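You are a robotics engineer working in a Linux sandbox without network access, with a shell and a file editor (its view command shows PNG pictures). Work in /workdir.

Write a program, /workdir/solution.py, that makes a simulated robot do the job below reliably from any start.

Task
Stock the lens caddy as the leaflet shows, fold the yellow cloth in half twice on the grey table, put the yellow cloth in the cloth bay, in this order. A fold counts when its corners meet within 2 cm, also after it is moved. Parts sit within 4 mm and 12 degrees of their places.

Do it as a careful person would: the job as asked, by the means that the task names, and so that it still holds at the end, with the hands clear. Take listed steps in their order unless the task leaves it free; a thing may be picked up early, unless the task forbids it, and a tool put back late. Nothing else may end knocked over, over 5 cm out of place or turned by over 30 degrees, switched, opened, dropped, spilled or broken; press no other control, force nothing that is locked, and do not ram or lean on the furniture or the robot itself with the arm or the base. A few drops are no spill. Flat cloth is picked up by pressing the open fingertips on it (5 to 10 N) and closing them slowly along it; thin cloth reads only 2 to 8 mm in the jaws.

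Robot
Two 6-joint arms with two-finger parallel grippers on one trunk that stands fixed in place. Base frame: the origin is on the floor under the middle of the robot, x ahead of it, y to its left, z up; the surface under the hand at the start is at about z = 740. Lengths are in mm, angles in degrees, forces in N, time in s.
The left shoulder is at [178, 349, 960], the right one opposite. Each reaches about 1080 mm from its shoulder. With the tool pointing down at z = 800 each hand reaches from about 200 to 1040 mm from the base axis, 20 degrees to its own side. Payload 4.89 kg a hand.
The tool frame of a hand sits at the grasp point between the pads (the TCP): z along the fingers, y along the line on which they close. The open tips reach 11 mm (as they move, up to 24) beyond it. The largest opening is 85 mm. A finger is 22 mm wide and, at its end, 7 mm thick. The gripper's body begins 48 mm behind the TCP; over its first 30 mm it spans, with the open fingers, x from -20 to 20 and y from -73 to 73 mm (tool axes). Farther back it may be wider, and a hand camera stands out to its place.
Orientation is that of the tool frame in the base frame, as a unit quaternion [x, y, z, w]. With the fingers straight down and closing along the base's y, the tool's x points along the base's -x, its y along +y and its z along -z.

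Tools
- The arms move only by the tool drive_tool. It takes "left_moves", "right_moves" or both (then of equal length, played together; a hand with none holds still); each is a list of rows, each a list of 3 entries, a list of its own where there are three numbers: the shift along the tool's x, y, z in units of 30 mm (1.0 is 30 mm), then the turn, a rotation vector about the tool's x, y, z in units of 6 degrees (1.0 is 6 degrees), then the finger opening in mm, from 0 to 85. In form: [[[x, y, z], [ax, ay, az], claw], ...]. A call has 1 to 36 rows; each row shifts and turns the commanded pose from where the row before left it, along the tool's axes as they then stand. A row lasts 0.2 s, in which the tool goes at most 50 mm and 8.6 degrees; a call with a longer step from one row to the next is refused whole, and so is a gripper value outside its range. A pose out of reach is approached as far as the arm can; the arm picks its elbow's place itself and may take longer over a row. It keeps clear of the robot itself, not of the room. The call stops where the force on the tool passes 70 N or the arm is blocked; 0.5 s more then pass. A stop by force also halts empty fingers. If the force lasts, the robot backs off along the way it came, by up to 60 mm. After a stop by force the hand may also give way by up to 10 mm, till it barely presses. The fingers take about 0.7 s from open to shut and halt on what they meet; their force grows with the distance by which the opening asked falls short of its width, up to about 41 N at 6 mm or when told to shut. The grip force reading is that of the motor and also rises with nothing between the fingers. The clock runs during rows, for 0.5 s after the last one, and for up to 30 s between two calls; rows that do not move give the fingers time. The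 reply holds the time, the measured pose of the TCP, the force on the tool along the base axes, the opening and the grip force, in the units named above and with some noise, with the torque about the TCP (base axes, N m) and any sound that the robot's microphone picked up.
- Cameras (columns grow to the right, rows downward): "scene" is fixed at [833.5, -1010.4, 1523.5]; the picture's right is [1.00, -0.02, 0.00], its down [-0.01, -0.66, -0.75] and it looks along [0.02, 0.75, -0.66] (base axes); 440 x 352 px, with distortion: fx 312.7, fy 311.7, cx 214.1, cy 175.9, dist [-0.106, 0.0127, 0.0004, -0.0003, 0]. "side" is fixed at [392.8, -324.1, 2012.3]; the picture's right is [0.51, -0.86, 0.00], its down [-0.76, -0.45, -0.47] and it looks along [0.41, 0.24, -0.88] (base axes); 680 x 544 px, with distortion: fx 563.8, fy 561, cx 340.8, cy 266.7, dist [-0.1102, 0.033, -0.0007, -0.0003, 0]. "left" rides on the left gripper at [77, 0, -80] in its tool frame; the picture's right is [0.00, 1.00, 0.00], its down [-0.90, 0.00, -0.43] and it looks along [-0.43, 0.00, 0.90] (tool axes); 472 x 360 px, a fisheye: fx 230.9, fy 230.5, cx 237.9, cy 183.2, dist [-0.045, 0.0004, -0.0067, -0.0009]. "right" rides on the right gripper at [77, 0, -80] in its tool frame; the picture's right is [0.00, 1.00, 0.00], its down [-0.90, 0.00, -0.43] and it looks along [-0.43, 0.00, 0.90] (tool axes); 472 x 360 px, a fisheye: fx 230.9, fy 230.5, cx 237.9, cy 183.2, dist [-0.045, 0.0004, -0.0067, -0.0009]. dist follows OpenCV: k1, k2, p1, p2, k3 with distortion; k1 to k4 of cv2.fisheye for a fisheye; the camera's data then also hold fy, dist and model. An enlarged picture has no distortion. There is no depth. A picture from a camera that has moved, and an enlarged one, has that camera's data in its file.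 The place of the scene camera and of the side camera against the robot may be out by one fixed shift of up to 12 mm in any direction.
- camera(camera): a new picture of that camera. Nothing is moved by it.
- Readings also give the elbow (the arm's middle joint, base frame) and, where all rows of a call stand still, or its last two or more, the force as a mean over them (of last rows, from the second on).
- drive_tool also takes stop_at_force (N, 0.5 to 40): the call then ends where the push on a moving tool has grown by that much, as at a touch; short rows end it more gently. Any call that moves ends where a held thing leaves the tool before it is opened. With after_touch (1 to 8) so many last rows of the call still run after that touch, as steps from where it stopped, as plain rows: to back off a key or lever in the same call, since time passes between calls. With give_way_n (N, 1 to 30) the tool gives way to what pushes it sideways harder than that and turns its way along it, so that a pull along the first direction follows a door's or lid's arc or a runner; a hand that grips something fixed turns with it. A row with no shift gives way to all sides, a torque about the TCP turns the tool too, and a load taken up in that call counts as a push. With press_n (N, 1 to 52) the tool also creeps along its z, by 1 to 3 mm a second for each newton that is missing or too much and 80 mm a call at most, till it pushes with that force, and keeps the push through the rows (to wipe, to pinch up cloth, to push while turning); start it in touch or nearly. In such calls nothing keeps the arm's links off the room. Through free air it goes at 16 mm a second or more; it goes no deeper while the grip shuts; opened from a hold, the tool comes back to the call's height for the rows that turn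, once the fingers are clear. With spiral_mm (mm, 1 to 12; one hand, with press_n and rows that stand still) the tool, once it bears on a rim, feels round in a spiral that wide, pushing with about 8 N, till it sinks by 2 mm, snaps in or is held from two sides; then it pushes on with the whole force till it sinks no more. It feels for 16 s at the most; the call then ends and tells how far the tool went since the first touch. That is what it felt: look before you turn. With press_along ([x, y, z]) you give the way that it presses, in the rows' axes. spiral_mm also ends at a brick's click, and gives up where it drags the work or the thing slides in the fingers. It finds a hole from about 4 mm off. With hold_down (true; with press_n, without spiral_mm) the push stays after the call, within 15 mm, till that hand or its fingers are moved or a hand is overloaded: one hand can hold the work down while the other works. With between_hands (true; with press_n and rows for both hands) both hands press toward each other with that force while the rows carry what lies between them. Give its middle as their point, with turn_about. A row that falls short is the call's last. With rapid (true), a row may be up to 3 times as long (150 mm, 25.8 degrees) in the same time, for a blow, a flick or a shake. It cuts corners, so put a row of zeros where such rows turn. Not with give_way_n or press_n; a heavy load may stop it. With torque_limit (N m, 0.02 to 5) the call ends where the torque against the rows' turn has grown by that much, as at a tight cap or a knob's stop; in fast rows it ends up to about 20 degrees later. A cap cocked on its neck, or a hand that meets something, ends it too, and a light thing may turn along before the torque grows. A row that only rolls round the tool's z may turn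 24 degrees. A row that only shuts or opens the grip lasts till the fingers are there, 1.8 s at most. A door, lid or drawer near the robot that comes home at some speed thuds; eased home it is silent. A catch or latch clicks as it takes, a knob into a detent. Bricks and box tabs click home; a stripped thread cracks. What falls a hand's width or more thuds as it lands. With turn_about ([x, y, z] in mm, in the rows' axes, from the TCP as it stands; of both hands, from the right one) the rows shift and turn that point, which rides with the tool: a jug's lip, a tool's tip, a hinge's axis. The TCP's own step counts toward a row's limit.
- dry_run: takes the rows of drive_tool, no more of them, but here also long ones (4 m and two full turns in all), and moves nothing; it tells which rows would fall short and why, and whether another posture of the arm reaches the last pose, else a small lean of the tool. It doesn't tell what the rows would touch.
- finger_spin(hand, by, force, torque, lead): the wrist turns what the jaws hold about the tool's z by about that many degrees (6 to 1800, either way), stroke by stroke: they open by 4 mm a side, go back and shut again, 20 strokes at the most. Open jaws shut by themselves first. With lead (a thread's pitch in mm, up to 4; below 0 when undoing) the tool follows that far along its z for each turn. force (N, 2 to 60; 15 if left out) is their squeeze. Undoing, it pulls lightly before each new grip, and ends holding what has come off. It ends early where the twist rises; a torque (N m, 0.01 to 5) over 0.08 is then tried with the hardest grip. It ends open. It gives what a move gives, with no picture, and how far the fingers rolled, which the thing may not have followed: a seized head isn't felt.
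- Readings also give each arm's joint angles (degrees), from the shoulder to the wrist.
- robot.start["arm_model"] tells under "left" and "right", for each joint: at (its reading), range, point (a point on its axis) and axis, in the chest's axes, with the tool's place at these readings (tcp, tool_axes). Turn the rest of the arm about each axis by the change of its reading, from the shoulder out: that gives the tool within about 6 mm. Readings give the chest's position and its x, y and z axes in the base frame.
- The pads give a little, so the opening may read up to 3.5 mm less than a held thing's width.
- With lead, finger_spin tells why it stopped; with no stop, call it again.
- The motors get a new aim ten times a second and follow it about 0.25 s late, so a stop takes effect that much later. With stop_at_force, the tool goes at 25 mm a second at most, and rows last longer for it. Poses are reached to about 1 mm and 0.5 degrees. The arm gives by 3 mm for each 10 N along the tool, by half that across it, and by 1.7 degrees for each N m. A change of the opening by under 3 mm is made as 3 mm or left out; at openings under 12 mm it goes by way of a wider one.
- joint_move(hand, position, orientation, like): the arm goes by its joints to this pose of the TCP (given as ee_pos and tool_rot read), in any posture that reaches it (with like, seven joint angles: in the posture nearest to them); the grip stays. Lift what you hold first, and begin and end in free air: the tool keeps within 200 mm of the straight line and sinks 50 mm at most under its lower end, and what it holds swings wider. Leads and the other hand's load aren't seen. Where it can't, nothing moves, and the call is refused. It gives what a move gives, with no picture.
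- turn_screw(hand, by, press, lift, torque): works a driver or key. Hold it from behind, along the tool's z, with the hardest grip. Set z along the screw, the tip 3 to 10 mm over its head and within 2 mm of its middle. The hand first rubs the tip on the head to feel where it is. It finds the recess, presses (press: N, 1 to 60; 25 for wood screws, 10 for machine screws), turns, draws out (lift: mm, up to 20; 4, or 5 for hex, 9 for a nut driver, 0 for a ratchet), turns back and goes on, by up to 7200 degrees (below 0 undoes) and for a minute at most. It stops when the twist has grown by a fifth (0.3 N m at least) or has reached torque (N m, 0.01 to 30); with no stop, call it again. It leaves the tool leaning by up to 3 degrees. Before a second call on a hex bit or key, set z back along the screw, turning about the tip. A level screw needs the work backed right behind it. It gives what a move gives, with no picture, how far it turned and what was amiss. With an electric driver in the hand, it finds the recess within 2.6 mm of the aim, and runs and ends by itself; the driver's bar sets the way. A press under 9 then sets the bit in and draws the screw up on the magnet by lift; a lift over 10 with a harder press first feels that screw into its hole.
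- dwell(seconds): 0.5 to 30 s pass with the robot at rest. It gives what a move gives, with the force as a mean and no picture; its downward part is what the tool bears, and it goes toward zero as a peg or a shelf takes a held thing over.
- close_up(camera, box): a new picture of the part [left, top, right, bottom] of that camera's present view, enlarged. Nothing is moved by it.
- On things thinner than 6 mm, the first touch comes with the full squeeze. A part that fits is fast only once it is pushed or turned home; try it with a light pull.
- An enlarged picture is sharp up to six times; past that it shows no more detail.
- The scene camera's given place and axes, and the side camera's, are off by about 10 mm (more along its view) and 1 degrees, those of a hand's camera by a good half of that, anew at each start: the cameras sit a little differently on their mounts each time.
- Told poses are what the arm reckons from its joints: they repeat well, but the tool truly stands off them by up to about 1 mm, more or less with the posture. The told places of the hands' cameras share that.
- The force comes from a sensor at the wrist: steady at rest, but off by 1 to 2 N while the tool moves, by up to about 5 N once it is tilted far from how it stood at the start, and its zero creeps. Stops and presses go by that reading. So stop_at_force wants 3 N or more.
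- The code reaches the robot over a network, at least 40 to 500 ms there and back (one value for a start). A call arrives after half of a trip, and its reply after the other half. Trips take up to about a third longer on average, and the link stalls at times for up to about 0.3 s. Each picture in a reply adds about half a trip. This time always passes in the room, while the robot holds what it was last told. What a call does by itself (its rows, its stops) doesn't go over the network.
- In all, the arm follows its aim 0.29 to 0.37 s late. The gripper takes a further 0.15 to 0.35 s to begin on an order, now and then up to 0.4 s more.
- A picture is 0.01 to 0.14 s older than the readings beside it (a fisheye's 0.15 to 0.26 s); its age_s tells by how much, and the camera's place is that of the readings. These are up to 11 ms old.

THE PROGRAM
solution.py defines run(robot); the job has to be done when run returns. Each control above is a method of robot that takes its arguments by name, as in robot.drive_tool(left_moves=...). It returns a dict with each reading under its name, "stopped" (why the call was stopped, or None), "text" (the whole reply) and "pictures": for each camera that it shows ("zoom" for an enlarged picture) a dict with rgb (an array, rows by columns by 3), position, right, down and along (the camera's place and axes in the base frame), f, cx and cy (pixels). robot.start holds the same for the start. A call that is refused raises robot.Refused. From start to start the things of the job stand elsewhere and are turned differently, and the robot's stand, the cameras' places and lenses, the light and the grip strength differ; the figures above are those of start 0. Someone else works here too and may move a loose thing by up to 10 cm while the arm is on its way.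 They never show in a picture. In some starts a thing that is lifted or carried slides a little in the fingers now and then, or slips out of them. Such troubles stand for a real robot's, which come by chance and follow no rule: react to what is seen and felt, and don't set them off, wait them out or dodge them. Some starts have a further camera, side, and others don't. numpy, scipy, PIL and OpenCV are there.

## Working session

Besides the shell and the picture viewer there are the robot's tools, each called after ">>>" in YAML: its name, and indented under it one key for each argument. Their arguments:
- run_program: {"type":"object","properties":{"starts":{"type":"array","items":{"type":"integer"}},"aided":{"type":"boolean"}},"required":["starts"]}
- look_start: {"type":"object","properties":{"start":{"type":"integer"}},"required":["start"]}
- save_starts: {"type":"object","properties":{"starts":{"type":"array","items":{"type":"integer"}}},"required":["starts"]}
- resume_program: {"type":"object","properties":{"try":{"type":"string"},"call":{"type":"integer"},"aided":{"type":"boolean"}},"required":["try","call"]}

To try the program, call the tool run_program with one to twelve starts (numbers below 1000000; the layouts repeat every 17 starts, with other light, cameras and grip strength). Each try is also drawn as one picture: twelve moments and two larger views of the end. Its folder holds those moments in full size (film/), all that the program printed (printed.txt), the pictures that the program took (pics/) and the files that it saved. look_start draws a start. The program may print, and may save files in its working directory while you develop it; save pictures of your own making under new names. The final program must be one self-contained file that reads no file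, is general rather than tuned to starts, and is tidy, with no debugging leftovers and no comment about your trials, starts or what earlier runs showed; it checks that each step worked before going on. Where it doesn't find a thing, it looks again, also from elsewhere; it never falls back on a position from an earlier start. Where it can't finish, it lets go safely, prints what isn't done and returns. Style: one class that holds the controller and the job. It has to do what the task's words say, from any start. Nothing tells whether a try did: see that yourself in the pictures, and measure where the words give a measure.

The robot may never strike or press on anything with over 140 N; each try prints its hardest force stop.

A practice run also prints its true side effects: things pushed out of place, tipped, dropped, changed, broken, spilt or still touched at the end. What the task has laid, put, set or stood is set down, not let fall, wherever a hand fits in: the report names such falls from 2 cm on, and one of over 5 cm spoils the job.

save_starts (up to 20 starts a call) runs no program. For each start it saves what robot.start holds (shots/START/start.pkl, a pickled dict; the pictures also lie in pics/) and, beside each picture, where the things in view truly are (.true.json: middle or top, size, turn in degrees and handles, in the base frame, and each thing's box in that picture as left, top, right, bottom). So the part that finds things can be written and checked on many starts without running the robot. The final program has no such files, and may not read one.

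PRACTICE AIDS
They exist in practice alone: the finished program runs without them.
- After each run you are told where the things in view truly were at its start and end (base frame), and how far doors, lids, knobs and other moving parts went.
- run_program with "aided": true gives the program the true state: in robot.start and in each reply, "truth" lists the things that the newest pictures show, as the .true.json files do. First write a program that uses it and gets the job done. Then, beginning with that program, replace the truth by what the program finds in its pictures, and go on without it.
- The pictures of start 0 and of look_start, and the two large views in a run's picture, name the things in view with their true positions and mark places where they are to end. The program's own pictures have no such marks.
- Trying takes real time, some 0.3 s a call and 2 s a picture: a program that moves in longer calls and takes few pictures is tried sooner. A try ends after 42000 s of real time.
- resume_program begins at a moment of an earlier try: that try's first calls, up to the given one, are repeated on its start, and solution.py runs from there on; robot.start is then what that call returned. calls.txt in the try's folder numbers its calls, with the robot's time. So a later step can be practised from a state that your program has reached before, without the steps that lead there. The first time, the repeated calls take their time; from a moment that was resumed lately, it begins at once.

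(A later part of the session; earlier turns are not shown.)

```bash
cd /workdir && cat src/70_spread* src/dev.py src/10_motion*
```

```text
    # ------------------------------------------------------- spreading the cloth

    @staticmethod
    def footprint(*corners):
        """Points all over a shape that is symmetric about the x axis, from the corners of one half."""
        return np.array([[x, share * y, 0] for first, second in zip(corners, corners[1:])
                         for x, y in np.linspace(first, second, 6) for share in np.linspace(-1, 1, 7)])

    def corner_holds(self, cloth, pairs):
        """Places by which the crumpled cloth could be taken up, one each or else two, and how much they promise."""
        corners = self.vertices(cloth)
        for corner in corners:
            corner["used"] = any(np.linalg.norm(place[:2] - corner["place"]) < 60 for place in self.released)
        holds = [(0.12 + 0.3 * corner["trust"] - abs(corner["angle"] - 70) / 600 - 0.3 * corner["used"], [corner["place"]])
                 for corner in corners]
        ends = [(corner, dict(place=end, trust=0.0, clean=0.0, used=False)) for corner in corners for end in corner["ends"]]
        for one, other in [*combinations(corners, 2), *ends] if pairs else ():
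            span = np.linalg.norm(one["place"] - other["place"])
            straight = np.abs(self.mapped(cloth, "depth", np.linspace(one["place"], other["place"], 20))).max() < 16
            value = 0.2 * (one["trust"] + other["trust"]) + 0.15 * (one["clean"] + other["clean"])
            value += 0.25 * min(1.0, span / (CLOTH - 15)) - 0.6 * (one["used"] and other["used"])
            if span < 1.14 * CLOTH:
                value += 0.3 * one["trust"] * other["trust"] + 0.12 * straight
            if span > 135:
                holds.append((value, [one["place"], other["place"]]))
        self.note("corners", *[(c["place"].astype(int).tolist(), int(c["angle"]), round(float(c["clean"]), 1), round(float(c["trust"]), 1), self.dev_trust(c)) for c in corners])
        return holds

    def edge_holds(self, cloth):
        """The sides of a roughly square cloth as holds. The near one can't be drawn in over the table's edge."""
        return [(2 - 0.15 * min(3.0, self.flaw(cloth, side)) - 0.9 * (rank == 0), list(side))
                for rank, side in enumerate(self.sides(cloth))]

    def plan_hold(self, cloth, places):
        """The cost of pinching these places, the poses, and the heading behind which the cloth trails."""
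        middle = np.mean(places, 0)
        way = self.unit(middle - cloth["middle"][:2] + [12, 0])
        if len(places) == 1:
            choices = [{"right": places[0]}, {"left": places[0]}]
        else:
            line = self.unit(places[0] - places[1])
            way = way - (way @ line) * line
            choices = [dict(zip(HANDS, order)) for order in (places, places[::-1])
                       if (order[0] - order[1]) @ [0, 1] > -0.3 * np.linalg.norm(order[0] - order[1])]
        plans = []
        for choice in choices:
            options = {hand: self.corner_options(hand, cloth, place, self.dev_splay * self.unit(middle - place) - way)
                       for hand, place in choice.items()}
            cost, poses = self.easiest(options, (0, HOVER), ARM_GAP + PINCH / 2)
            if len(choice) > 1:
                cost += abs(self.wrap(self.heading(choice["left"] - choice["right"]) - 100)) / 4
                cost += 40 * (self.wrap(self.heading(choice["left"] - choice["right"]) - self.heading(way)) < 0)
            plans.append((cost + 30 * ("right" not in choice), poses, self.heading(way)))
        return min(plans, key=lambda plan: plan[0])

    def off_line(self, heading, wanted):
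        """How far the line from the right hand to the left would be from a wanted one, at this heading."""
        return abs(heading + self.wrap(90 * self.pinched["left"]["side"] + self.facing, 90) - self.facing - wanted)

    def lay_spread(self):
        """Lays the cloth that hangs between both hands, over the table's edge if they face that way."""
        span = self.hold()[1]
        if self.pinched["left"]["side"] > 0:
            return self.lay_over_edge(np.interp(span, [200, 280], [235, 200]), span / 2 + 35, WORKPLACE)
        return self.lay(CLOTH, span / 2 + 25, lambda heading: self.off_line(heading, 90) / 1.5)

    def shake_out(self, cloth):
        """Takes the cloth up by its best corners and lays it out anew; returns the place near which it then lies."""
        # Small, and no larger than before two hands last laid it: it is doubled up and has to hang from one corner.
        doubled = cloth["area"] < min(0.45, self.last_area + 0.04) or self.folds == 2
        holds = self.corner_holds(cloth, not doubled) + (self.edge_holds(cloth) if cloth["area"] > 0.75 else [])
        holds = [(value + self.chance.normal(0, 0.04), places) for value, places in holds]
        self.folds = self.misfolds = 0
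        best, poses = -np.inf, None
        for value, places in sorted(holds, key=lambda hold: -hold[0]):
            if value > best + 0.02:
                cost, *plan = self.plan_hold(cloth, places)
                self.note("hold", value, cost, *[place.round() for place in places])
                if value - cost / 400 > best:
                    best, (poses, heading), anchor = value - cost / 400, plan, np.mean(places, 0)
        if poses is None:
            raise self.Unfinished("the cloth lies out of reach")
        laid = False
        if self.pinch(cloth, poses, heading, PINCH, anchor if len(poses) > 1 else None):
            middle, span = self.hold()
            self.cl("taken")
            over = np.r_[(middle[:2] + cloth["middle"][:2]) / 2, TABLE_Z + 1.2 * CLOTH]
            if len(poses) == 1:
                laid = (self.bring((over, heading, 0), step=30.0)
                        and self.lay(1.3 * CLOTH, 20, lambda heading: abs(self.wrap(heading + 90)) / 3))
            else:
                square = min(heading + np.arange(-180, 181, 5), key=lambda heading: self.off_line(heading, 90))
                laid = (self.bring((over - 100 * UP, heading, span), (over, square, span), step=30.0, rest=3)
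                        and self.stretch(1.36 * CLOTH) and self.dev_hang()
                        and self.lay_spread())
        if not self.pinched:
            return cloth["middle"]
        self.note("laid", laid, *[self.width(hand) for hand in self.pinched])
        if laid:
            self.released, self.missed = [self.tips(hand) for hand in self.pinched], []
            self.last_area = cloth["area"] if len(poses) > 1 else 0.0
        return self.unpinch(True) - self.turn(self.facing).apply([120 * laid, 0, 0])

    def rectangle(self, cloth):
        """The middle and the half sides, as vectors, of the least rectangle round the cloth; the short side first."""
        corners = cv2.boxPoints(cv2.minAreaRect(cloth["outline"].astype(np.float32))).astype(float)
        return corners.mean(0), *sorted([(corners[1] - corners[0]) / 2, (corners[2] - corners[1]) / 2], key=np.linalg.norm)

    def sides(self, cloth):
        """The sides between the cloth's four outermost points, the nearest first; each has its left end first."""
        _, short, long = (self.unit(way) for way in self.rectangle(cloth))
        reach = cloth["outline"] @ np.array([short - long, short + long, long - short, -long - short]).T
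        corners = np.array([cloth["outline"][far > far.max() - 1.5].mean(0) for far in reach.T])
        sides = [side[np.argsort(-side[:, 1])] for side in np.stack([corners, np.roll(corners, 1, 0)], 1)]
        return sorted(sides, key=lambda side: side[:, 0].mean())

    def inward(self, cloth, side):
        """The way that leads from a side straight into the cloth."""
        way = self.unit(side[0] - side[1])[::-1] * [1, -1]
        return way * np.sign(way @ (cloth["middle"][:2] - side[0]))

    @staticmethod
    def bluntness(points, corner, ways):
        """By how many mm the points near a corner fall short of the square one that they span along two outward ways."""
        reach = points[np.linalg.norm(points - corner, axis=1) < 45] @ np.transpose(ways)
        return reach.max(0).sum() - reach.sum(1).max()

    def flaw(self, cloth, side):
        """How unlike a flat edge of the cloth, with both corners out, a side is. Up to 1 it will do."""
        line, inward = np.linspace(*side, 41), self.inward(cloth, side)
        band = line[3:-3, None] + np.arange(7, 25, 2)[:, None] * inward
        raised = self.mapped(cloth, "height", band) - np.percentile(cloth["height"][cloth["depth"] > 10], 20)
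        blunt = max(self.bluntness(cloth["outline"], corner, [-inward, self.unit(corner - line[20])]) for corner in side)
        flaws = (abs(np.linalg.norm(side[0] - side[1]) - 0.985 * CLOTH) / 11, blunt / 14, np.percentile(raised, 80) / 5.5,
                 np.abs(self.mapped(cloth, "depth", line)).max() / 14, np.percentile(self.mapped(cloth, "rough", band), 95) / 0.025)
        self.dev_side(side, flaws)
        return max(flaws)

    # DEV ONLY
    logf = None
    count = 0
    def note(self, *a, picture=None, shape=None, body=None, image=None, marks=None):
        import time
        if Job.logf is None:
            Job.logf = open("log.txt", "w"); Job.t0 = time.time()
        def f(x):
            if isinstance(x, (float, np.floating)): return "%.2f" % x
            if isinstance(x, np.ndarray): return str(np.round(x.astype(float), 1).tolist()).replace(" ", "")
            return str(x)
        tag = ""
        if picture is not None or image is not None:
            Job.count += 1; tag = "n%03d" % Job.count
            im = image if image is not None else picture["rgb"].copy()
            im = np.ascontiguousarray(im)
            if shape is not None and body is not None:
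                pts, _, _ = shape(picture, body)
                for u in self.project(picture, body[0] + body[1].apply(pts)):
                    if np.abs(u).max() < 5000: cv2.circle(im, (int(u[0] * 16), int(u[1] * 16)), 10, (255, 0, 255), -1, cv2.LINE_AA, 4)
            if marks is not None:
                for u in self.project(picture, np.asarray(marks, float).reshape(-1, 3)):
                    if np.abs(u).max() < 5000: cv2.circle(im, (int(u[0]), int(u[1])), 3, (255, 0, 0), 1)
            cv2.imwrite(tag + "_" + str(a[0]).replace(" ", "_")[:20] + ".jpg", im[..., ::-1], [1, 92])
        print("%5.0f %6.1f c%d" % (time.time() - Job.t0, self.now["time_s"], getattr(self.robot, "calls", 0)), tag, *map(f, a), file=Job.logf, flush=True)
    def keep(self, name, data):
        import pickle
        def slim(x):
            if isinstance(x, dict): return {k: slim(v) for k, v in x.items() if k not in ("tone", "hsv", "open") and not isinstance(k, tuple)}
            if isinstance(x, (list, tuple)): return [slim(v) for v in x]
            return x
        Job.count += 1
        pickle.dump(slim(data), open("k%03d_%s.pkl" % (Job.count, name), "wb"))
    def truth(self, name):
        return getattr(self.robot, "seen", {}).get(name)


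class Counted:
    def __init__(s, r):
        s.r, s.calls, s.start, s.Refused, s.seen = r, 0, r.start, r.Refused, {}
        s.take(r.start)
    def take(s, out):
        for t in out.get("truth") or []: s.seen[t["name"]] = t
    def __getattr__(s, k):
        def call(**kw):
            s.calls += 1; out = getattr(s.r, k)(**kw); s.take(out); return out
        return call



def _cl(s, tag=''):
    c = s.truth('yellow cloth')
    if not c: return None
    q = np.array(c['own_corners'])
    s.note('CL', tag, q.astype(int).tolist(), c['top_z'], c['lies_open'], 'sides', np.linalg.norm(q - np.roll(q, 1, 0), axis=1).round(), 'diag', np.linalg.norm(q[:2] - q[2:], axis=1).round())
    return q
def _shot(s, tag, centre, size=420, cams=('scene', 'side')):
    for cam in cams:
        c = s.robot.start['pictures'].get(cam)
        if c is None: continue
        c = s.mounted(c, np.zeros(6)); u = s.project(c, np.array(centre, float)); k = size / 2 * c['f'] / np.linalg.norm(centre - c['eye'])
        H, W = c['rgb'].shape[:2]
        try: r = s.robot.close_up(camera=cam, box=[int(max(0, u[0] - k)), int(max(0, u[1] - k)), int(min(W, u[0] + k)), int(min(H, u[1] + k))])
        except s.robot.Refused: continue
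        s.note(tag + '_' + cam, image=r['pictures']['zoom']['rgb'])
def _hang(s): s.cl('hang'); s.note('widths', s.width('left'), s.width('right')); return True
Job.cl, Job.shot, Job.dev_hang, Job.dev_laid = _cl, _shot, _hang, lambda s: s.cl('laid')
def _setup(s):
    tb = s.truth('grey table'); tc = np.array(tb.get('top', tb.get('centre')))[:2]
    s.table = np.array([tc - [242, 585], tc + [242, 585]]); cd = s.truth('lens caddy')
    s.caddy = np.r_[cd['centre'][:2], TABLE_Z], s.turn(cd['yaw'])
    s.parts = {n: (np.r_[s.truth(n)['centre'][:2], TABLE_Z], Rotation.identity()) for n in PARTS if s.truth(n)}
    s.leaflet = np.r_[tc + [47, -370], TABLE_Z]; s.map_room()
Job.dev_setup = _setup
def _tq(s): return np.array(s.truth('yellow cloth')['own_corners'], float)
def _shake(s, way, amp, n, rows=1):
    out = {}
    for h in s.pinched:
        d = s.attitude(s.pose(h)).inv().apply(np.array(way, float) * amp) / 30
        row = lambda k: [(k * d / rows).tolist(), [0, 0, 0], 0.0]
        out[h] = [row(.5)] * rows + ([row(-1)] * rows + [row(1)] * rows) * n + [row(-.5)] * rows + [row(0)] * 6
    s.drive(out, rapid=True)
def _flip(s):
    s.facing += 180; s.pinched = {h: (-side, tw - 180, p) for h, (side, tw, p) in s.pinched.items()}
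def _view(s, tag):
    c = s.see_cloth(np.array(s.truth('yellow cloth')['centre'])); return c, s.cl('STATE ' + tag)
Job.tq, Job.dev_shake, Job.dev_flip, Job.view = _tq, _shake, _flip, _view
KEEP = 'pinched facing opening mount skews grey table caddy parts stocked free clutter heap'.split()
def _save(s, **more):
    s.now = s.robot.dwell(seconds=0.5)
    import pickle
    pickle.dump({**{k: getattr(s, k) for k in KEEP}, **more}, open('state_%.1f.pkl' % s.now['time_s'], 'wb')); s.note('SAVED')
def _load(s):
    import pickle, glob
    fs = sorted(f for dt in (0, -.1, -.2, -.3, -.4, -.5, -.6, -.7, -.8, -.9, -1.0) for f in glob.glob('/workdir/runs/*_start%d/state_%.1f.pkl' % (s.S, s.robot.t0 + dt)))
    if not fs: return False
    for k, v in pickle.load(open(fs[-1], 'rb')).items(): setattr(s, k, v)
    s.note('LOADED', fs[-1]); return True
Job.save, Job.load = _save, _load
def _free(s, corners):
    q = s.cl('look'); s.note('free corners', *corners, 'err', *[(q[np.linalg.norm(q[:, :2] - c, axis=1).argmin()] - np.r_[c, 740]) for c in corners])
Job.dev_free = _free
Job.dev_tag = ''
def _trust(s, corner):
    return int(np.linalg.norm(s.tq()[:, :2] - corner['place'], axis=1).min()) if s.truth('yellow cloth') else -1
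Job.dev_trust = _trust
def _pairs(s, tag):
    if not s.truth('yellow cloth'): return
    q = s.tq(); d = np.linalg.norm(q[:, None] - q, axis=-1)
    s.note('PAIRS', tag, 'ab %d cd %d | ad %d bc %d | ac %d bd %d' % (d[0, 1], d[2, 3], d[0, 3], d[1, 2], d[0, 2], d[1, 3]))
Job.pairs = _pairs
Job.dev_scoop, Job.dev_lever, Job.dev_limit = 55.0, 50.0, 1e9
Job.dev_late = lambda s: s.now['time_s'] > s.dev_limit
Job.dev_splay, Job.dev_iron, Job.dev_grip, Job.dev_step = 0.25, 3.0, (32.0, 10, 1), lambda s, step: step
def _held(s, name, picture, body, foot, upright):
    t = s.truth(name)
    if not t: return
    mid = s.height(name) / 2 * UP
    s.note('HELD', name, 'true-prior', np.array(t['centre']) - foot - upright.apply(mid), 'true-fit', np.array(t['centre']) - body[0] - body[1].apply(mid), 'tilt true', t.get('tilt'), 'prior', s.tilt((foot, upright)), 'fit', s.tilt(body))
Job.dev_held = _held
Job.dev_press, Job.dev_speed, Job.dev_leans, Job.dev_aside, Job.dev_shots = 4, 8.0, (40, 35, 30), 15.0, ()
def _peek(s, tag):
    if tag in s.dev_shots or 'all' in s.dev_shots:
        for h in HANDS:
            if np.abs(s.pose(h) - HOME[h]).max() > 50:
                p = s.look(h); s.note(tag + '_' + h, image=p['rgb']); mid = s.tips(h)
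        s.shot(tag, mid + [40, 0, 0], 380, ('scene',))
    s.cl(tag); s.pairs(tag)
Job.dev_peek = _peek
def _side(s, side, flaws):
    if s.truth('yellow cloth'): s.note('SIDE', side, np.array(flaws), 'true', np.linalg.norm(s.tq()[None, :, :2] - side[:, None], axis=-1).min(1))
def _free(s, corners, misses, shifts):
    if not s.truth('yellow cloth'): return s.note('free corners', s.folds, 'blunt', np.array(misses), 'shifts', shifts)
    q = s.tq(); s.note('free corners', s.folds, 'blunt', np.array(misses), 'shifts', shifts, 'err', *[(q[np.argsort(np.linalg.norm(q[:, :2] - c, axis=1))[:1 + s.folds]] - np.r_[c, 740]) for c in corners])
Job.dev_side, Job.dev_free = _side, _free
    # ------------------------------------------------------------------ motion

    @staticmethod
    def attitude(pose):
        """The tool's rotation at a pose."""
        return Rotation.from_euler("ZYX", [pose[3], -pose[4], pose[5]], degrees=True) * FINGERS_DOWN

    @staticmethod
    def turn(angle):
        return Rotation.from_euler("z", angle, degrees=True)

    @staticmethod
    def heading(way):
        return np.degrees(np.arctan2(way[1], way[0]))

    @staticmethod
    def unit(way):
        return way / np.maximum(np.linalg.norm(way, axis=-1, keepdims=True), 1e-9)

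    @staticmethod
    def wrap(angle, around=0.0):
        return (angle - around + 180.0) % 360.0 - 180.0 + around

    def bearing(self, hand, wrist):
        """The heading of the arm's plane when its wrist is at that point."""
        out = wrist[:2] - self.shoulder[hand][:2]
        aside = np.arcsin(min(1.0, WRIST_ASIDE / np.linalg.norm(out)))
        return self.heading(out) + SIDE[hand] * np.degrees(aside)

    def pose(self, hand):
        """The measured pose of a hand."""
        return self.pose_of(hand, self.now[hand + "_ee_pos"], Rotation.from_quat(self.now[hand + "_tool_rot"]))

    def pose_of(self, hand, place, rotation):
        yaw, pitch, roll = (rotation * FINGERS_DOWN.inv()).as_euler("ZYX", degrees=True)
        return np.r_[place, self.wrap(yaw, self.bearing(hand, np.asarray(place, float))), -pitch, roll]

    def spare_reach(self, hand, pose):
        """How much farther the arm could stretch at this pose; below zero it can't take it."""
        along = self.attitude(pose).apply(UP)
        wrist = pose[:3] - WRIST_BACK * along
        bearing = self.bearing(hand, wrist)
        if abs(pose[3] - bearing) > 155:
            return -100.0
        aside = self.turn(bearing).apply([0.0, 1.0, 0.0])
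        link = wrist - WRIST_AHEAD * self.unit(np.cross(along, aside)) - self.shoulder[hand]
        span = np.linalg.norm(link - (link @ aside) * aside)
        return min(ARM_SPAN - 10 - span, span - 195, np.max(link[::2] - TRUNK_CORNER))

    def outward(self, hand, point, yaw):
        """The pitch and roll that lean a hand at this yaw away from its shoulder by one degree."""
        return self.turn(-yaw).apply(self.unit((point - self.shoulder[hand]) * [1, 1, 0]))[:2]

    def within_reach(self, hand, pose):
        """The pose, leaning out as far as the arm needs to take it."""
        out = np.r_[0, 0, 0, 0, self.outward(hand, pose[:3], pose[3])]
        return next((pose + more * out for more in range(40) if self.spare_reach(hand, pose + more * out) > -3), pose)

    def drive(self, rows, **options):
        """Plays rows for one or both hands; returns why they were stopped, or None."""
        for first in range(0, len(next(iter(rows.values()))), 36):
            moves = {hand + "_moves": rows[hand][first:first + 36] for hand in rows}
            self.now = self.robot.drive_tool(**moves, **options)
            if self.now["stopped"]:
                self.note("stop", self.now["stopped"][:110])
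                return self.now["stopped"]
        return None

    def still(self, hand, count):
        return [[[0, 0, 0], [0, 0, 0], float(self.opening[hand])]] * count

    def move(self, ways, step=45.0, rest=0, **options):
        """Takes the hands together through their lists of poses, by step mm a row at most.

        Returns why they didn't get to the end, or None.
        """
        at = {hand: self.pose(hand) for hand in ways}
        rows = {hand: [] for hand in ways}
        for goals in zip(*ways.values()):
            legs = [self.within_reach(hand, goal) - at[hand] for hand, goal in zip(ways, goals)]
            count = max(1, *(int(np.ceil(max(np.linalg.norm(leg[:3]) / step, np.abs(leg[3:]).sum() / 8)))
                             for leg in legs))
            for hand, leg in zip(ways, legs):
                for _ in range(count):
                    back = self.attitude(at[hand]).inv()
                    at[hand] = at[hand] + leg / count
                    swing = (back * self.attitude(at[hand])).as_rotvec(degrees=True)
                    rows[hand].append([(back.apply(leg[:3] / count) / 30).tolist(),
                                       (swing / 6).tolist(), float(self.opening[hand])])
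        stopped = self.drive({hand: rows[hand] + self.still(hand, rest) for hand in ways}, **options)
        short = max(np.linalg.norm(self.pose(hand)[:3] - at[hand][:3]) for hand in ways)
        if short > 6 and not stopped: self.note("SHORT", short, *[x for hand in ways for x in (self.pose(hand), at[hand], self.spare_reach(hand, self.pose(hand)))], self.now["text"][:200])  # DEV
        return stopped or ("fell short" if short > 12 else None)

    def go(self, hand, *poses, **options):
        return self.move({hand: poses}, **options)

    def settle(self, hand, pose):
        """Takes up what a move has left between the hand and its goal."""
        for _ in range(3):
            miss = np.abs(self.pose(hand) - pose)
            if miss[:3].max() < 0.3 and miss[3:].max() < 0.3:
                break
            self.go(hand, pose, step=10.0)

    def way_to(self, hand, pose, height):
        """Poses that lead up, across above everything on the table and round the other arm to the pose; or None."""
        here, other = self.pose(hand), self.limbs(OTHER[hand], self.pose(OTHER[hand]))

        def gaps(at):
            balls = self.limbs(hand, at)
            return np.array([self.apart(balls, other), self.apart(balls, self.clutter)])

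        least = np.min([[ARM_GAP, 0], np.maximum([5, -20], gaps(pose) - 3), gaps(here) - 3], 0)
        ends = np.array([here, pose], float)
        ends[:, 2] = np.maximum(ends[:, 2], height)
        cramped = None
        for attempt in range(200):
            back = 20 * (attempt % 10)
            across = list(ends - [back, 0, 0, 0, 0, 0])
            if attempt >= 10:
                detour = np.r_[self.chance.random(3) * [-100, SIDE[hand] * 300, 150], 0, 0, 0]
                across.insert(1, across[0] + self.chance.random() * (ends[1] - ends[0]) + detour)
            way = [self.raised(here, min(70, ends[0, 2] - here[2])), *across, pose]
            reached = all(self.fits(hand, at, -8) for at in self.passed(across))
            if reached or back == 180 and cramped is None:
                if all((gaps(at) > least).all() for at in self.passed([here, *way])):
                    if reached:
                        return way[0 if back else 1:]
                    cramped = way
        return cramped

    @staticmethod
    def passed(way):
        """Poses all along a way."""
        return np.vstack([np.linspace(first, second, 2 + int(np.abs(second - first) @ [1, 1, 1, 3, 4, 4] / 45))
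                          for first, second in zip(way, way[1:])])

    def travel(self, hand, pose, height=TRAVEL_Z, **options):
        """Takes a hand to a pose over everything on the table, parking the other if that is in the way.

        Returns why it didn't get there, or None.
        """
        for _ in range(4):
            way = self.way_to(hand, pose, height)
            if way is not None:
                stopped = self.go(hand, *way, **options)
                if stopped:
                    self.go(hand, self.raised(self.pose(hand), 60))
                return stopped
            aside = self.way_to(OTHER[hand], HOME[OTHER[hand]], TRAVEL_Z)
            self.note("OTHER IN THE WAY", hand, self.pose(hand), pose, self.pose(OTHER[hand]), aside is not None)
            if aside is None:
                self.part_arms()
            else:
                self.go(OTHER[hand], *aside)
        return "blocked"

    def part_arms(self):
        """Draws the arms away from each other in small steps, each towards its own side."""
        for _ in range(6):
            steps = []
            for _ in range(60):
                poses = {hand: self.pose(hand) + np.r_[self.chance.uniform(-35, 35), SIDE[hand] * self.chance.uniform(0, 50),
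                                                       self.chance.uniform(0, 20), 0, 0, 0] for hand in HANDS}
                balls = [self.limbs(*hand) for hand in poses.items()]
                if all(self.fits(*hand, -8) for hand in poses.items()) and self.apart(np.vstack(balls), self.clutter) > 0:
                    steps.append((self.apart(*balls), poses))
            if steps:
                self.move({hand: [pose] for hand, pose in max(steps, key=lambda step: step[0])[1].items()}, step=25.0)

    def stands_at(self, hand, pose):
        return np.abs(self.pose(hand) - pose).max() < 5

    def assemble(self, poses):
        """Takes each hand to its pose, or parks it if it has none; tells whether they are there."""
        for hand in 2 * sorted(HANDS[::-1], key=lambda hand: hand in poses):
            if not self.stands_at(hand, poses.get(hand, HOME[hand])):
                self.travel(hand, poses.get(hand, HOME[hand]))
        return all(self.stands_at(hand, pose) for hand, pose in poses.items())

    @staticmethod
    def raised(pose, by):
        return pose + np.array([0, 0, by, 0, 0, 0.0])

    def jaws(self, openings, rows=2):
        self.opening.update(openings)
        self.drive({hand: self.still(hand, rows) for hand in openings})

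    def width(self, hand):
        return self.now[hand + "_gripper_width"]

    def park(self, hand):
        """Draws a hand back to its own side, out of the other's way and view."""
        if not self.stands_at(hand, HOME[hand]):
            self.travel(hand, HOME[hand])
```

```bash
cd /workdir && cat src/15_room* src/45_spot* && cat ed.py && cat mock2.py
```

```text
    # ------------------------------------------------------ room round the hand

    @staticmethod
    def tip_length(opening):
        """How far the fingertips reach beyond the tool point at this opening."""
        return np.interp(opening, [0, 20, 35, 50, 65, 85], [24.3, 23.8, 22.7, 20.7, 17.5, 11.0])

    def hand_boxes(self, opening):
        """Fingers (eight boxes), palm, body and camera as low and high corners in the tool frame."""
        tip, pad = self.tip_length(opening), opening / 2
        finger = [((-11, pad, tip - 18), (11, pad + 8, tip)),
                  ((-13, pad, tip - 36), (13, pad + 15, tip - 18)),
                  ((-18, pad, tip - 50), (18, pad + 24, tip - 36)),
                  ((-20, max(pad - 10, 0), -78), (20, max(pad + 31, 62), tip - 50))]
        mirrored = [((a[0], -b[1], a[2]), (b[0], -a[1], b[2])) for a, b in finger]
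        body = [((-20, -40, -78), (20, 40, -48)), ((-42, -50, -200), (42, 50, -78)),
                ((42, -25, -112), (102, 25, -62))]
        return np.array(finger + mirrored + body, float)

    def corners(self, pose, opening):
        """The corners of the hand's boxes in the base frame."""
        boxes = self.hand_boxes(opening)
        picks = np.indices((2, 2, 2)).reshape(3, -1).T
        return pose[:3] + self.attitude(pose).apply(boxes[:, picks, [0, 1, 2]].reshape(-1, 3))

    def fits(self, hand, pose, margin=0.0, opening=None):
        """Whether the arm can take the pose and stay this far off the wall behind the table."""
        if self.spare_reach(hand, pose) < min(margin, 0):
            return False
        if self.table is None:
            return True
        wrist = pose[:3] - WRIST_BACK * self.attitude(pose).apply(UP)
        points = np.vstack([self.corners(pose, opening or self.opening[hand]), wrist + [70, 0, 60]])
        frame = np.where(points[:, 2] > WINDOW_Z, WINDOW_FRAME, 0.0)
        return (points[:, 0] + frame).max() < self.table[1][0] - margin

    def gap(self, pose, opening, points):
        """The least distance from the hand to any of these points."""
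        local = self.attitude(pose).inv().apply(points - pose[:3])
        local = local[np.linalg.norm(local, axis=1) < 230][:, None]
        boxes = self.hand_boxes(opening)
        outside = np.maximum(np.maximum(boxes[:, 0] - local, local - boxes[:, 1]), 0)
        return np.linalg.norm(outside, axis=-1).min(initial=100.0)

    def surface(self, name, body):
        """Points all over a part."""
        heights, radii = np.array([point[:2] for point in PARTS[name]["profile"]], float).T
        angle = np.linspace(0, 2 * np.pi, 16, endpoint=False)
        ring = np.stack([np.cos(angle), np.sin(angle), 0 * angle], -1)
        heights = np.maximum.accumulate(heights) + 1e-3 * np.arange(len(heights))
        points = [np.interp(z, heights, radii) * ring + z * UP for z in np.linspace(0, self.height(name), 13)]
        return body[0] + body[1].apply(np.concatenate(points))

    def without(self, picture, names):
        """The picture with these parts marked as hiding what lies behind them."""
        clear = picture["open"].copy()
        for name in names:
            pixels = np.clip(self.project(picture, self.surface(name, self.parts[name])), -3000, 3000)
            hull = cv2.convexHull(pixels.astype(np.int32))
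            cv2.fillConvexPoly(clear, hull, 0.0)
            cv2.polylines(clear, [hull], True, 0.0, 3)
        return dict(picture, open=clear)

    def shows(self, picture, points):
        """Whether the points are in view, not far off and not behind the fingers."""
        points = np.atleast_2d(points)
        near = np.linalg.norm(points - picture["eye"], axis=-1) < 620
        return np.mean(near & (self.sample(picture["open"], self.project(picture, points)) > 0.99)) > 0.8

    def hints(self, name, pictures, level, count):
        """The places on a level over the table at which the pictures agree on a part's telling colour."""
        grid = self.plane(self.table[0], self.table[1], 4.0, TABLE_Z + level)
        hint = self.share(pictures, [self.coloured(picture, PARTS[name]["mark"][0]) for picture in pictures], grid)[0]
        hint = ndimage.gaussian_filter(hint, 1.5) - 0.7 * ndimage.gaussian_filter(hint, 9.0)
        peaks = (hint == ndimage.maximum_filter(hint, 7)) & (hint > 0.1) & self.vacant(grid)
        on_cloth = np.linalg.norm(grid[peaks][:, None, :2] - self.heap[:, :2], axis=-1).min(1, initial=99) < 9
        return grid[peaks][np.argsort(0.3 * on_cloth - hint[peaks])[:count]]

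    def vacant(self, places):
        """Which places lie left of the leaflet and aren't taken by a part that is known."""
        vacant = places[..., 1] > self.table[1][1] - PARTS_REACH
        for name, body in self.parts.items():
            middle = body[0] + body[1].apply(self.height(name) / 2 * UP)
            vacant &= np.linalg.norm(places[..., :2] - middle[:2], axis=-1) > PARTS[name]["hole"][2] + 8
        return vacant

    def candidates(self, name, pictures, ways, levels):
        """Guesses at a part that rests in one of these ways, with scores; the best first.

        A part with a telling colour is sought where that shows on these levels, any other all over the table.
        """
        if PARTS[name]["mark"][0]:
            places, span = np.vstack([self.hints(name, pictures, level, 6 // len(levels)) for level in levels]), 16
        else:
            low = np.r_[self.table[0][0], self.table[1][1] - PARTS_REACH]
            places, span = self.plane(low + 30, self.table[1] + 29, 60.0, TABLE_Z).reshape(-1, 3), 32
        guesses = [self.resting(name, place, *way) for place in places for way in ways]
        found = self.rate(name, pictures, guesses, span, 4.0 if len(ways) > 1 else 3.2)
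        return [(score, body) for score, body in found if self.vacant(self.mark(name, body))]

    @staticmethod
    def mark(name, body):
        return body[0] + body[1].apply(PARTS[name]["mark"][1] * UP)

    def rate(self, name, pictures, bodies, span, pitch):
        """Shifts each guess at a part to where the pictures together fit it best; the best first, with scores."""
        shifts = self.plane((-span, -span), (span + 0.1, span + 0.1), pitch, 0).reshape(-1, 3)
        shape, found = self.part_shape(name), []
        for body in bodies:
            views = [picture for picture in pictures if self.shows(picture, body[0] + body[1].apply(30 * UP))]
            views = sorted(views, key=lambda picture: np.linalg.norm(picture["eye"] - body[0]))[:4]
            if views:
                scores = sum(self.sweep(picture, shape, body, shifts, pitch) for picture in views) / (len(views) + 0.4)
                found.append((scores.max(), (body[0] + shifts[scores.argmax()], body[1])))
        return sorted(found, key=lambda entry: -entry[0])

    def resting(self, name, mark, heading, tilt):
        """A part tilted towards a heading, with its mark over this place and its lowest point on the ground."""
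        rotation = Rotation.from_euler("ZY", [heading, tilt], degrees=True)
        foot = mark - rotation.apply(PARTS[name]["mark"][1] * UP)
        points = self.surface(name, (foot, rotation))
        lowest = points[points[:, 2].argmin()]
        return foot + (self.ground(mark if tilt % 90 == 0 else lowest) - lowest[2]) * UP, rotation

    def spot_part(self, name, pictures):
        """A part that stands upright, or None."""
        found = self.rate(name, pictures, [(self.hole(name), Rotation.identity())], 0, 3.0)
        found = sorted(found + self.candidates(name, pictures, [(0, 0)], [PARTS[name]["mark"][1]]), key=lambda entry: -entry[0])
        self.note("spot", name, [(round(float(s), 2), b[0].round().tolist()) for s, b in found[:3]])
        for score, body in found[:4]:
            body = body if score > 0.45 else score > 0.2 and self.inspect(name, body, 12)
            if body:
                return body
        return None

    def spot_fallen(self, name, pictures):
        """A part that lies, leans or stands on its head, or None."""
        radius, tried = PARTS[name]["hole"][2], []
        ways = [(heading, 90) for heading in range(0, 360 if PARTS[name]["mark"][0] else 180, 20)] + [(0, 0), (0, 180)]
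        for score, body in self.candidates(name, pictures, ways, [radius + 3, FOAM_TOP + radius]):
            mark = self.mark(name, body)
            if len(tried) < 4 and score > 0.08 and all(np.linalg.norm(mark - other) > 50 for other in tried):
                tried.append(mark)
                self.note("fallen?", name, score, body[0], body[1].apply(UP))
                found = self.inspect_fallen(name, mark)
                if found:
                    return found
        return None

    def inspect_fallen(self, name, mark):
        """Looks from three sides at a part that may lie in any way near a place."""
        pictures = []
        for turn, lean in ((0, 0), (70, 22), (-70, 22)):
            if self.go_see(mark, 280, turn, lean):
                pictures.append(self.without(self.look(WORKER, mark + 105 * AROUND), set(self.parts) - {name}))
        ways = [(heading, 90) for heading in range(0, 360, 10)] + [(0, 0), (0, 180)]
        ways += [(heading, tilt) for tilt in (15, 32, 50, 65, 78, 102, 115, 130) for heading in range(0, 360, 20)]
        guesses = [self.resting(name, mark, *way) for way in ways]
        guesses += [(foot + lift * UP, rotation) for foot, rotation in guesses[:36] for lift in (-18, 10, 20)]
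        shape, fits = self.part_shape(name), []
        for _, body in self.rate(name, pictures, guesses, 16, 4.0)[:10]:
            for reach in (5.0, 3.0, 1.5, 1.0):
                matches = [self.match(picture, shape, body, reach) for picture in pictures]
                body, quality = self.solve(matches, body, [5, 5, 5, 8, 8, 0], body[1])
            fits += [(score * quality, body) for score, _ in self.rate(name, pictures, [body], 0, 1.5)]
        score, body = max(fits, key=lambda fit: fit[0], default=(0, None))
        for picture in pictures[:3] if body else ():
            self.note("fallen", name, score, body[0], body[1].apply(UP), picture=picture, shape=shape, body=body)
        return body if score > 0.22 else None

    def ground(self, place):
        """The height of what a thing at this place would stand on."""
        local = self.caddy[1].inv().apply(np.r_[place[:2], TABLE_Z] - self.caddy[0])
        if (np.abs(local[:2]) > CADDY_HALF).any():
            return TABLE_Z
        sunk = any(np.hypot(*(local[:2] - part["hole"][:2])) < part["hole"][2] / 2 for part in PARTS.values())
        return TABLE_Z + (CADDY_FLOOR if sunk or local[1] > BAY_MIDDLE[1] - BAY_HALF[1] else FOAM_TOP)

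    def fit_part(self, name, picture, body, span):
        """An upright part as a picture shows it within span of a place, or None."""
        shape = self.part_shape(name)
        nearer = [other for other, (place, _) in self.parts.items() if other != name
                  and np.linalg.norm(place - picture["eye"]) < np.linalg.norm(body[0] - picture["eye"])]
        picture = self.without(picture, nearer)
        for reach in (span, 2):
            found, score = self.search(picture, shape, body, reach, 2.0)
            found, quality = self.align(picture, shape, found, [2, 2, 0, 0, 0, 0])
            self.note("fit", name, reach, score, quality, found[0], picture=picture, shape=shape, body=found)
            if score > 0.22 and quality > 0.68:
                return found
        return None

    def go_see(self, point, distance, turn, lean):
        """Brings the working hand's camera to bear on a point; tells whether it could."""
        for more in range(0, 150, 25):
            pose = self.viewpoint(WORKER, point, distance + more, self.bearing(WORKER, point) + turn, lean)
            if pose is not None:
                return not self.travel(WORKER, pose, rest=2)
        return False

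    def inspect(self, name, body, span):
        """Looks closely, from one side after another, for an upright part near a place."""
        for turn in (0, 60, -60):
            if self.go_see(body[0] + 30 * UP, 250, turn, 25):
                found = self.fit_part(name, self.look(WORKER, self.around(name, body, span)), body, span)
                if found:
                    return found
        return None

    def around(self, name, body, span):
        """Points that bound a part wherever it is within span."""
        return (self.surface(name, body)[::4, None] + (span + 6) * AROUND).reshape(-1, 3)

    def find_caddy(self, pictures):
        """Finds the caddy anew, and with it the parts that it holds."""
        body = self.spot_caddy(pictures)
        if body is None:
            return False
        self.caddy = body
        return self.check_caddy() if self.mount[WORKER].any() else self.calibrate(WORKER)

    def check_caddy(self):
        """Looks, from one side after another, for the caddy near its place; tells whether it is there."""
        return any(self.go_see(self.in_caddy(FOAM_MIDDLE), 330, turn, 0) and self.follow_caddy(self.look(WORKER), 16)
                   for turn in (0, 70, -70))

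    def follow_caddy(self, picture, span):
        """Brings the caddy's place up to date from a picture; tells whether the picture showed it."""
        if self.held:
            self.carried()
        body, quality = self.fit_caddy(self.without(picture, self.parts), span)
        self.note("caddy", quality, body[0], body[1].as_euler("ZYX", degrees=True)[0], picture=self.without(picture, self.parts), shape=self.caddy_shape, body=body)
        if quality < 0.55:
            return False
        self.caddy = body
        self.parts.update({name: (self.hole(name), Rotation.identity()) for name in self.stocked})
        return True

    def find_things(self):
        """Finds the caddy, the cloth and every loose part anew."""
        self.parts = {}
        for _ in range(3):
            pictures = self.overview(WORKER)
            if self.find_caddy(pictures):
                break
        else:
            raise self.Unfinished("the caddy was not found")
        pictures = [self.mounted(picture, self.mount[WORKER]) for picture in pictures]
        table = self.spot_table(pictures)
        if table is not None and np.abs(table - self.table)[:, 0].max() < 30:
            self.table[:, 0] = table[:, 0]
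        self.note("table", self.table)
        self.heap = self.spot_cloth(pictures)
        for spot in (self.spot_part, self.spot_fallen):
            for name in sorted(PARTS, key=lambda name: PARTS[name]["mark"][0] is None):
                body = name not in self.parts and spot(name, pictures)
                if body:
                    self.parts[name] = body

import re
def sub(f,a,b):
    f='/workdir/src/'+f; s=open(f).read(); assert s.count(a)==1,(f,a,s.count(a)); open(f,'w').write(s.replace(a,b))
def cut(name):
    """remove a method from whichever file has it; returns (file, position)"""
    import glob
    for f in glob.glob('/workdir/src/[0-9]*.py'):
        s=open(f).read(); m=re.search(r'(    @staticmethod\n)?    def '+name+r'\(.*?\n\n(?=    (def |@|# -)|\Z)',s,re.S)
        if m: open(f,'w').write(s[:m.start()]+s[m.end():]); return f,m.start()
    raise KeyError(name)
def put(name,text):
    f,i=cut(name); s=open(f).read(); open(f,'w').write(s[:i]+text.strip('\n')+'\n\n'+s[i:])
from mock import *
for n in map(int,sys.argv[2:]):
    j=mjob(n,sys.argv[1]=='v',sys.argv[1]!='u'); j.robot.loud=sys.argv[1]=='l'; t=time.time(); out=[]; j.dev_peek=lambda *a:None; j.check_room=lambda:None; j.dev_side=lambda *a:None
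    j.table[0][0]-=4.7; e=j.table[0][0]
    def rep(tag): out.append('%s w%s'%(tag,np.array(j.robot.worst).astype(int))); j.robot.worst=[99,99,99]
    def ft(f): return [j.pose_of(h,np.array([e,0,0]),r)[3:].round().astype(int).tolist() for h,r in f.items()]
    rect=lambda x0,x1,y,w:np.array([[x0,y+w/2],[x0,y-w/2],[x1,y-w/2],[x1,y+w/2]])
    car=j.carry
    def carry(*a,**k):
        ok=car(*a,**k)
        if not ok: out.append('FAIL%s'%(np.r_[a[-1]]-[e,0,740,0,0]).astype(int))
        return ok
    j.carry=carry
    q=rect(e+25,e+275,-260,250); y=j.offer(synth(j,q),q[:2])[1]; rep('offer %d'%y)
    j.free_corners=lambda g:(g,99)
    q=rect(e-18,e+232,y,250); j.fold(synth(j,q),q[:2]); rep('giveup')
    q=rect(e+35,e+285,y,250); y=j.offer(synth(j,q),q[[3,2]])[1]; rep('turn %d'%y)
    j.free_corners=lambda g:(g,0)
    q=rect(e-18,e+232,y,250); c,f=j.plan_fold(y,250); j.fold(synth(j,q),q[:2]); rep('fold%d c%d %s'%(j.folds,c,ft(f)[0]))
    q=rect(e+35,e+160,y,250); y=j.offer(synth(j,q),q[[0,3]])[1]; rep('offer %d'%y)
    q=rect(e-18,e+232,y,125); c,f=j.plan_fold(y,125); j.fold(synth(j,q),q[:2]); rep('fold%d c%d %s'%(j.folds,c,ft(f)[0]))
    q=rect(e+35,e+160,y,125); y=j.offer(synth(j,q),q[:2])[1]; rep('offer %d'%y)
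    q=rect(e-18,e+107,y,125); c,f,st=j.plan_stow(y,-15); j.stow(synth(j,q),q[:2]); rep('stow c%d %s h%d'%(min(c,999),f and ft(f),st[0][1] if st else 999))
    print(n,j.table[0].astype(int),'cpu %d sim %d'%(time.time()-t,j.now['time_s']),*out,sep='|',flush=True)
```

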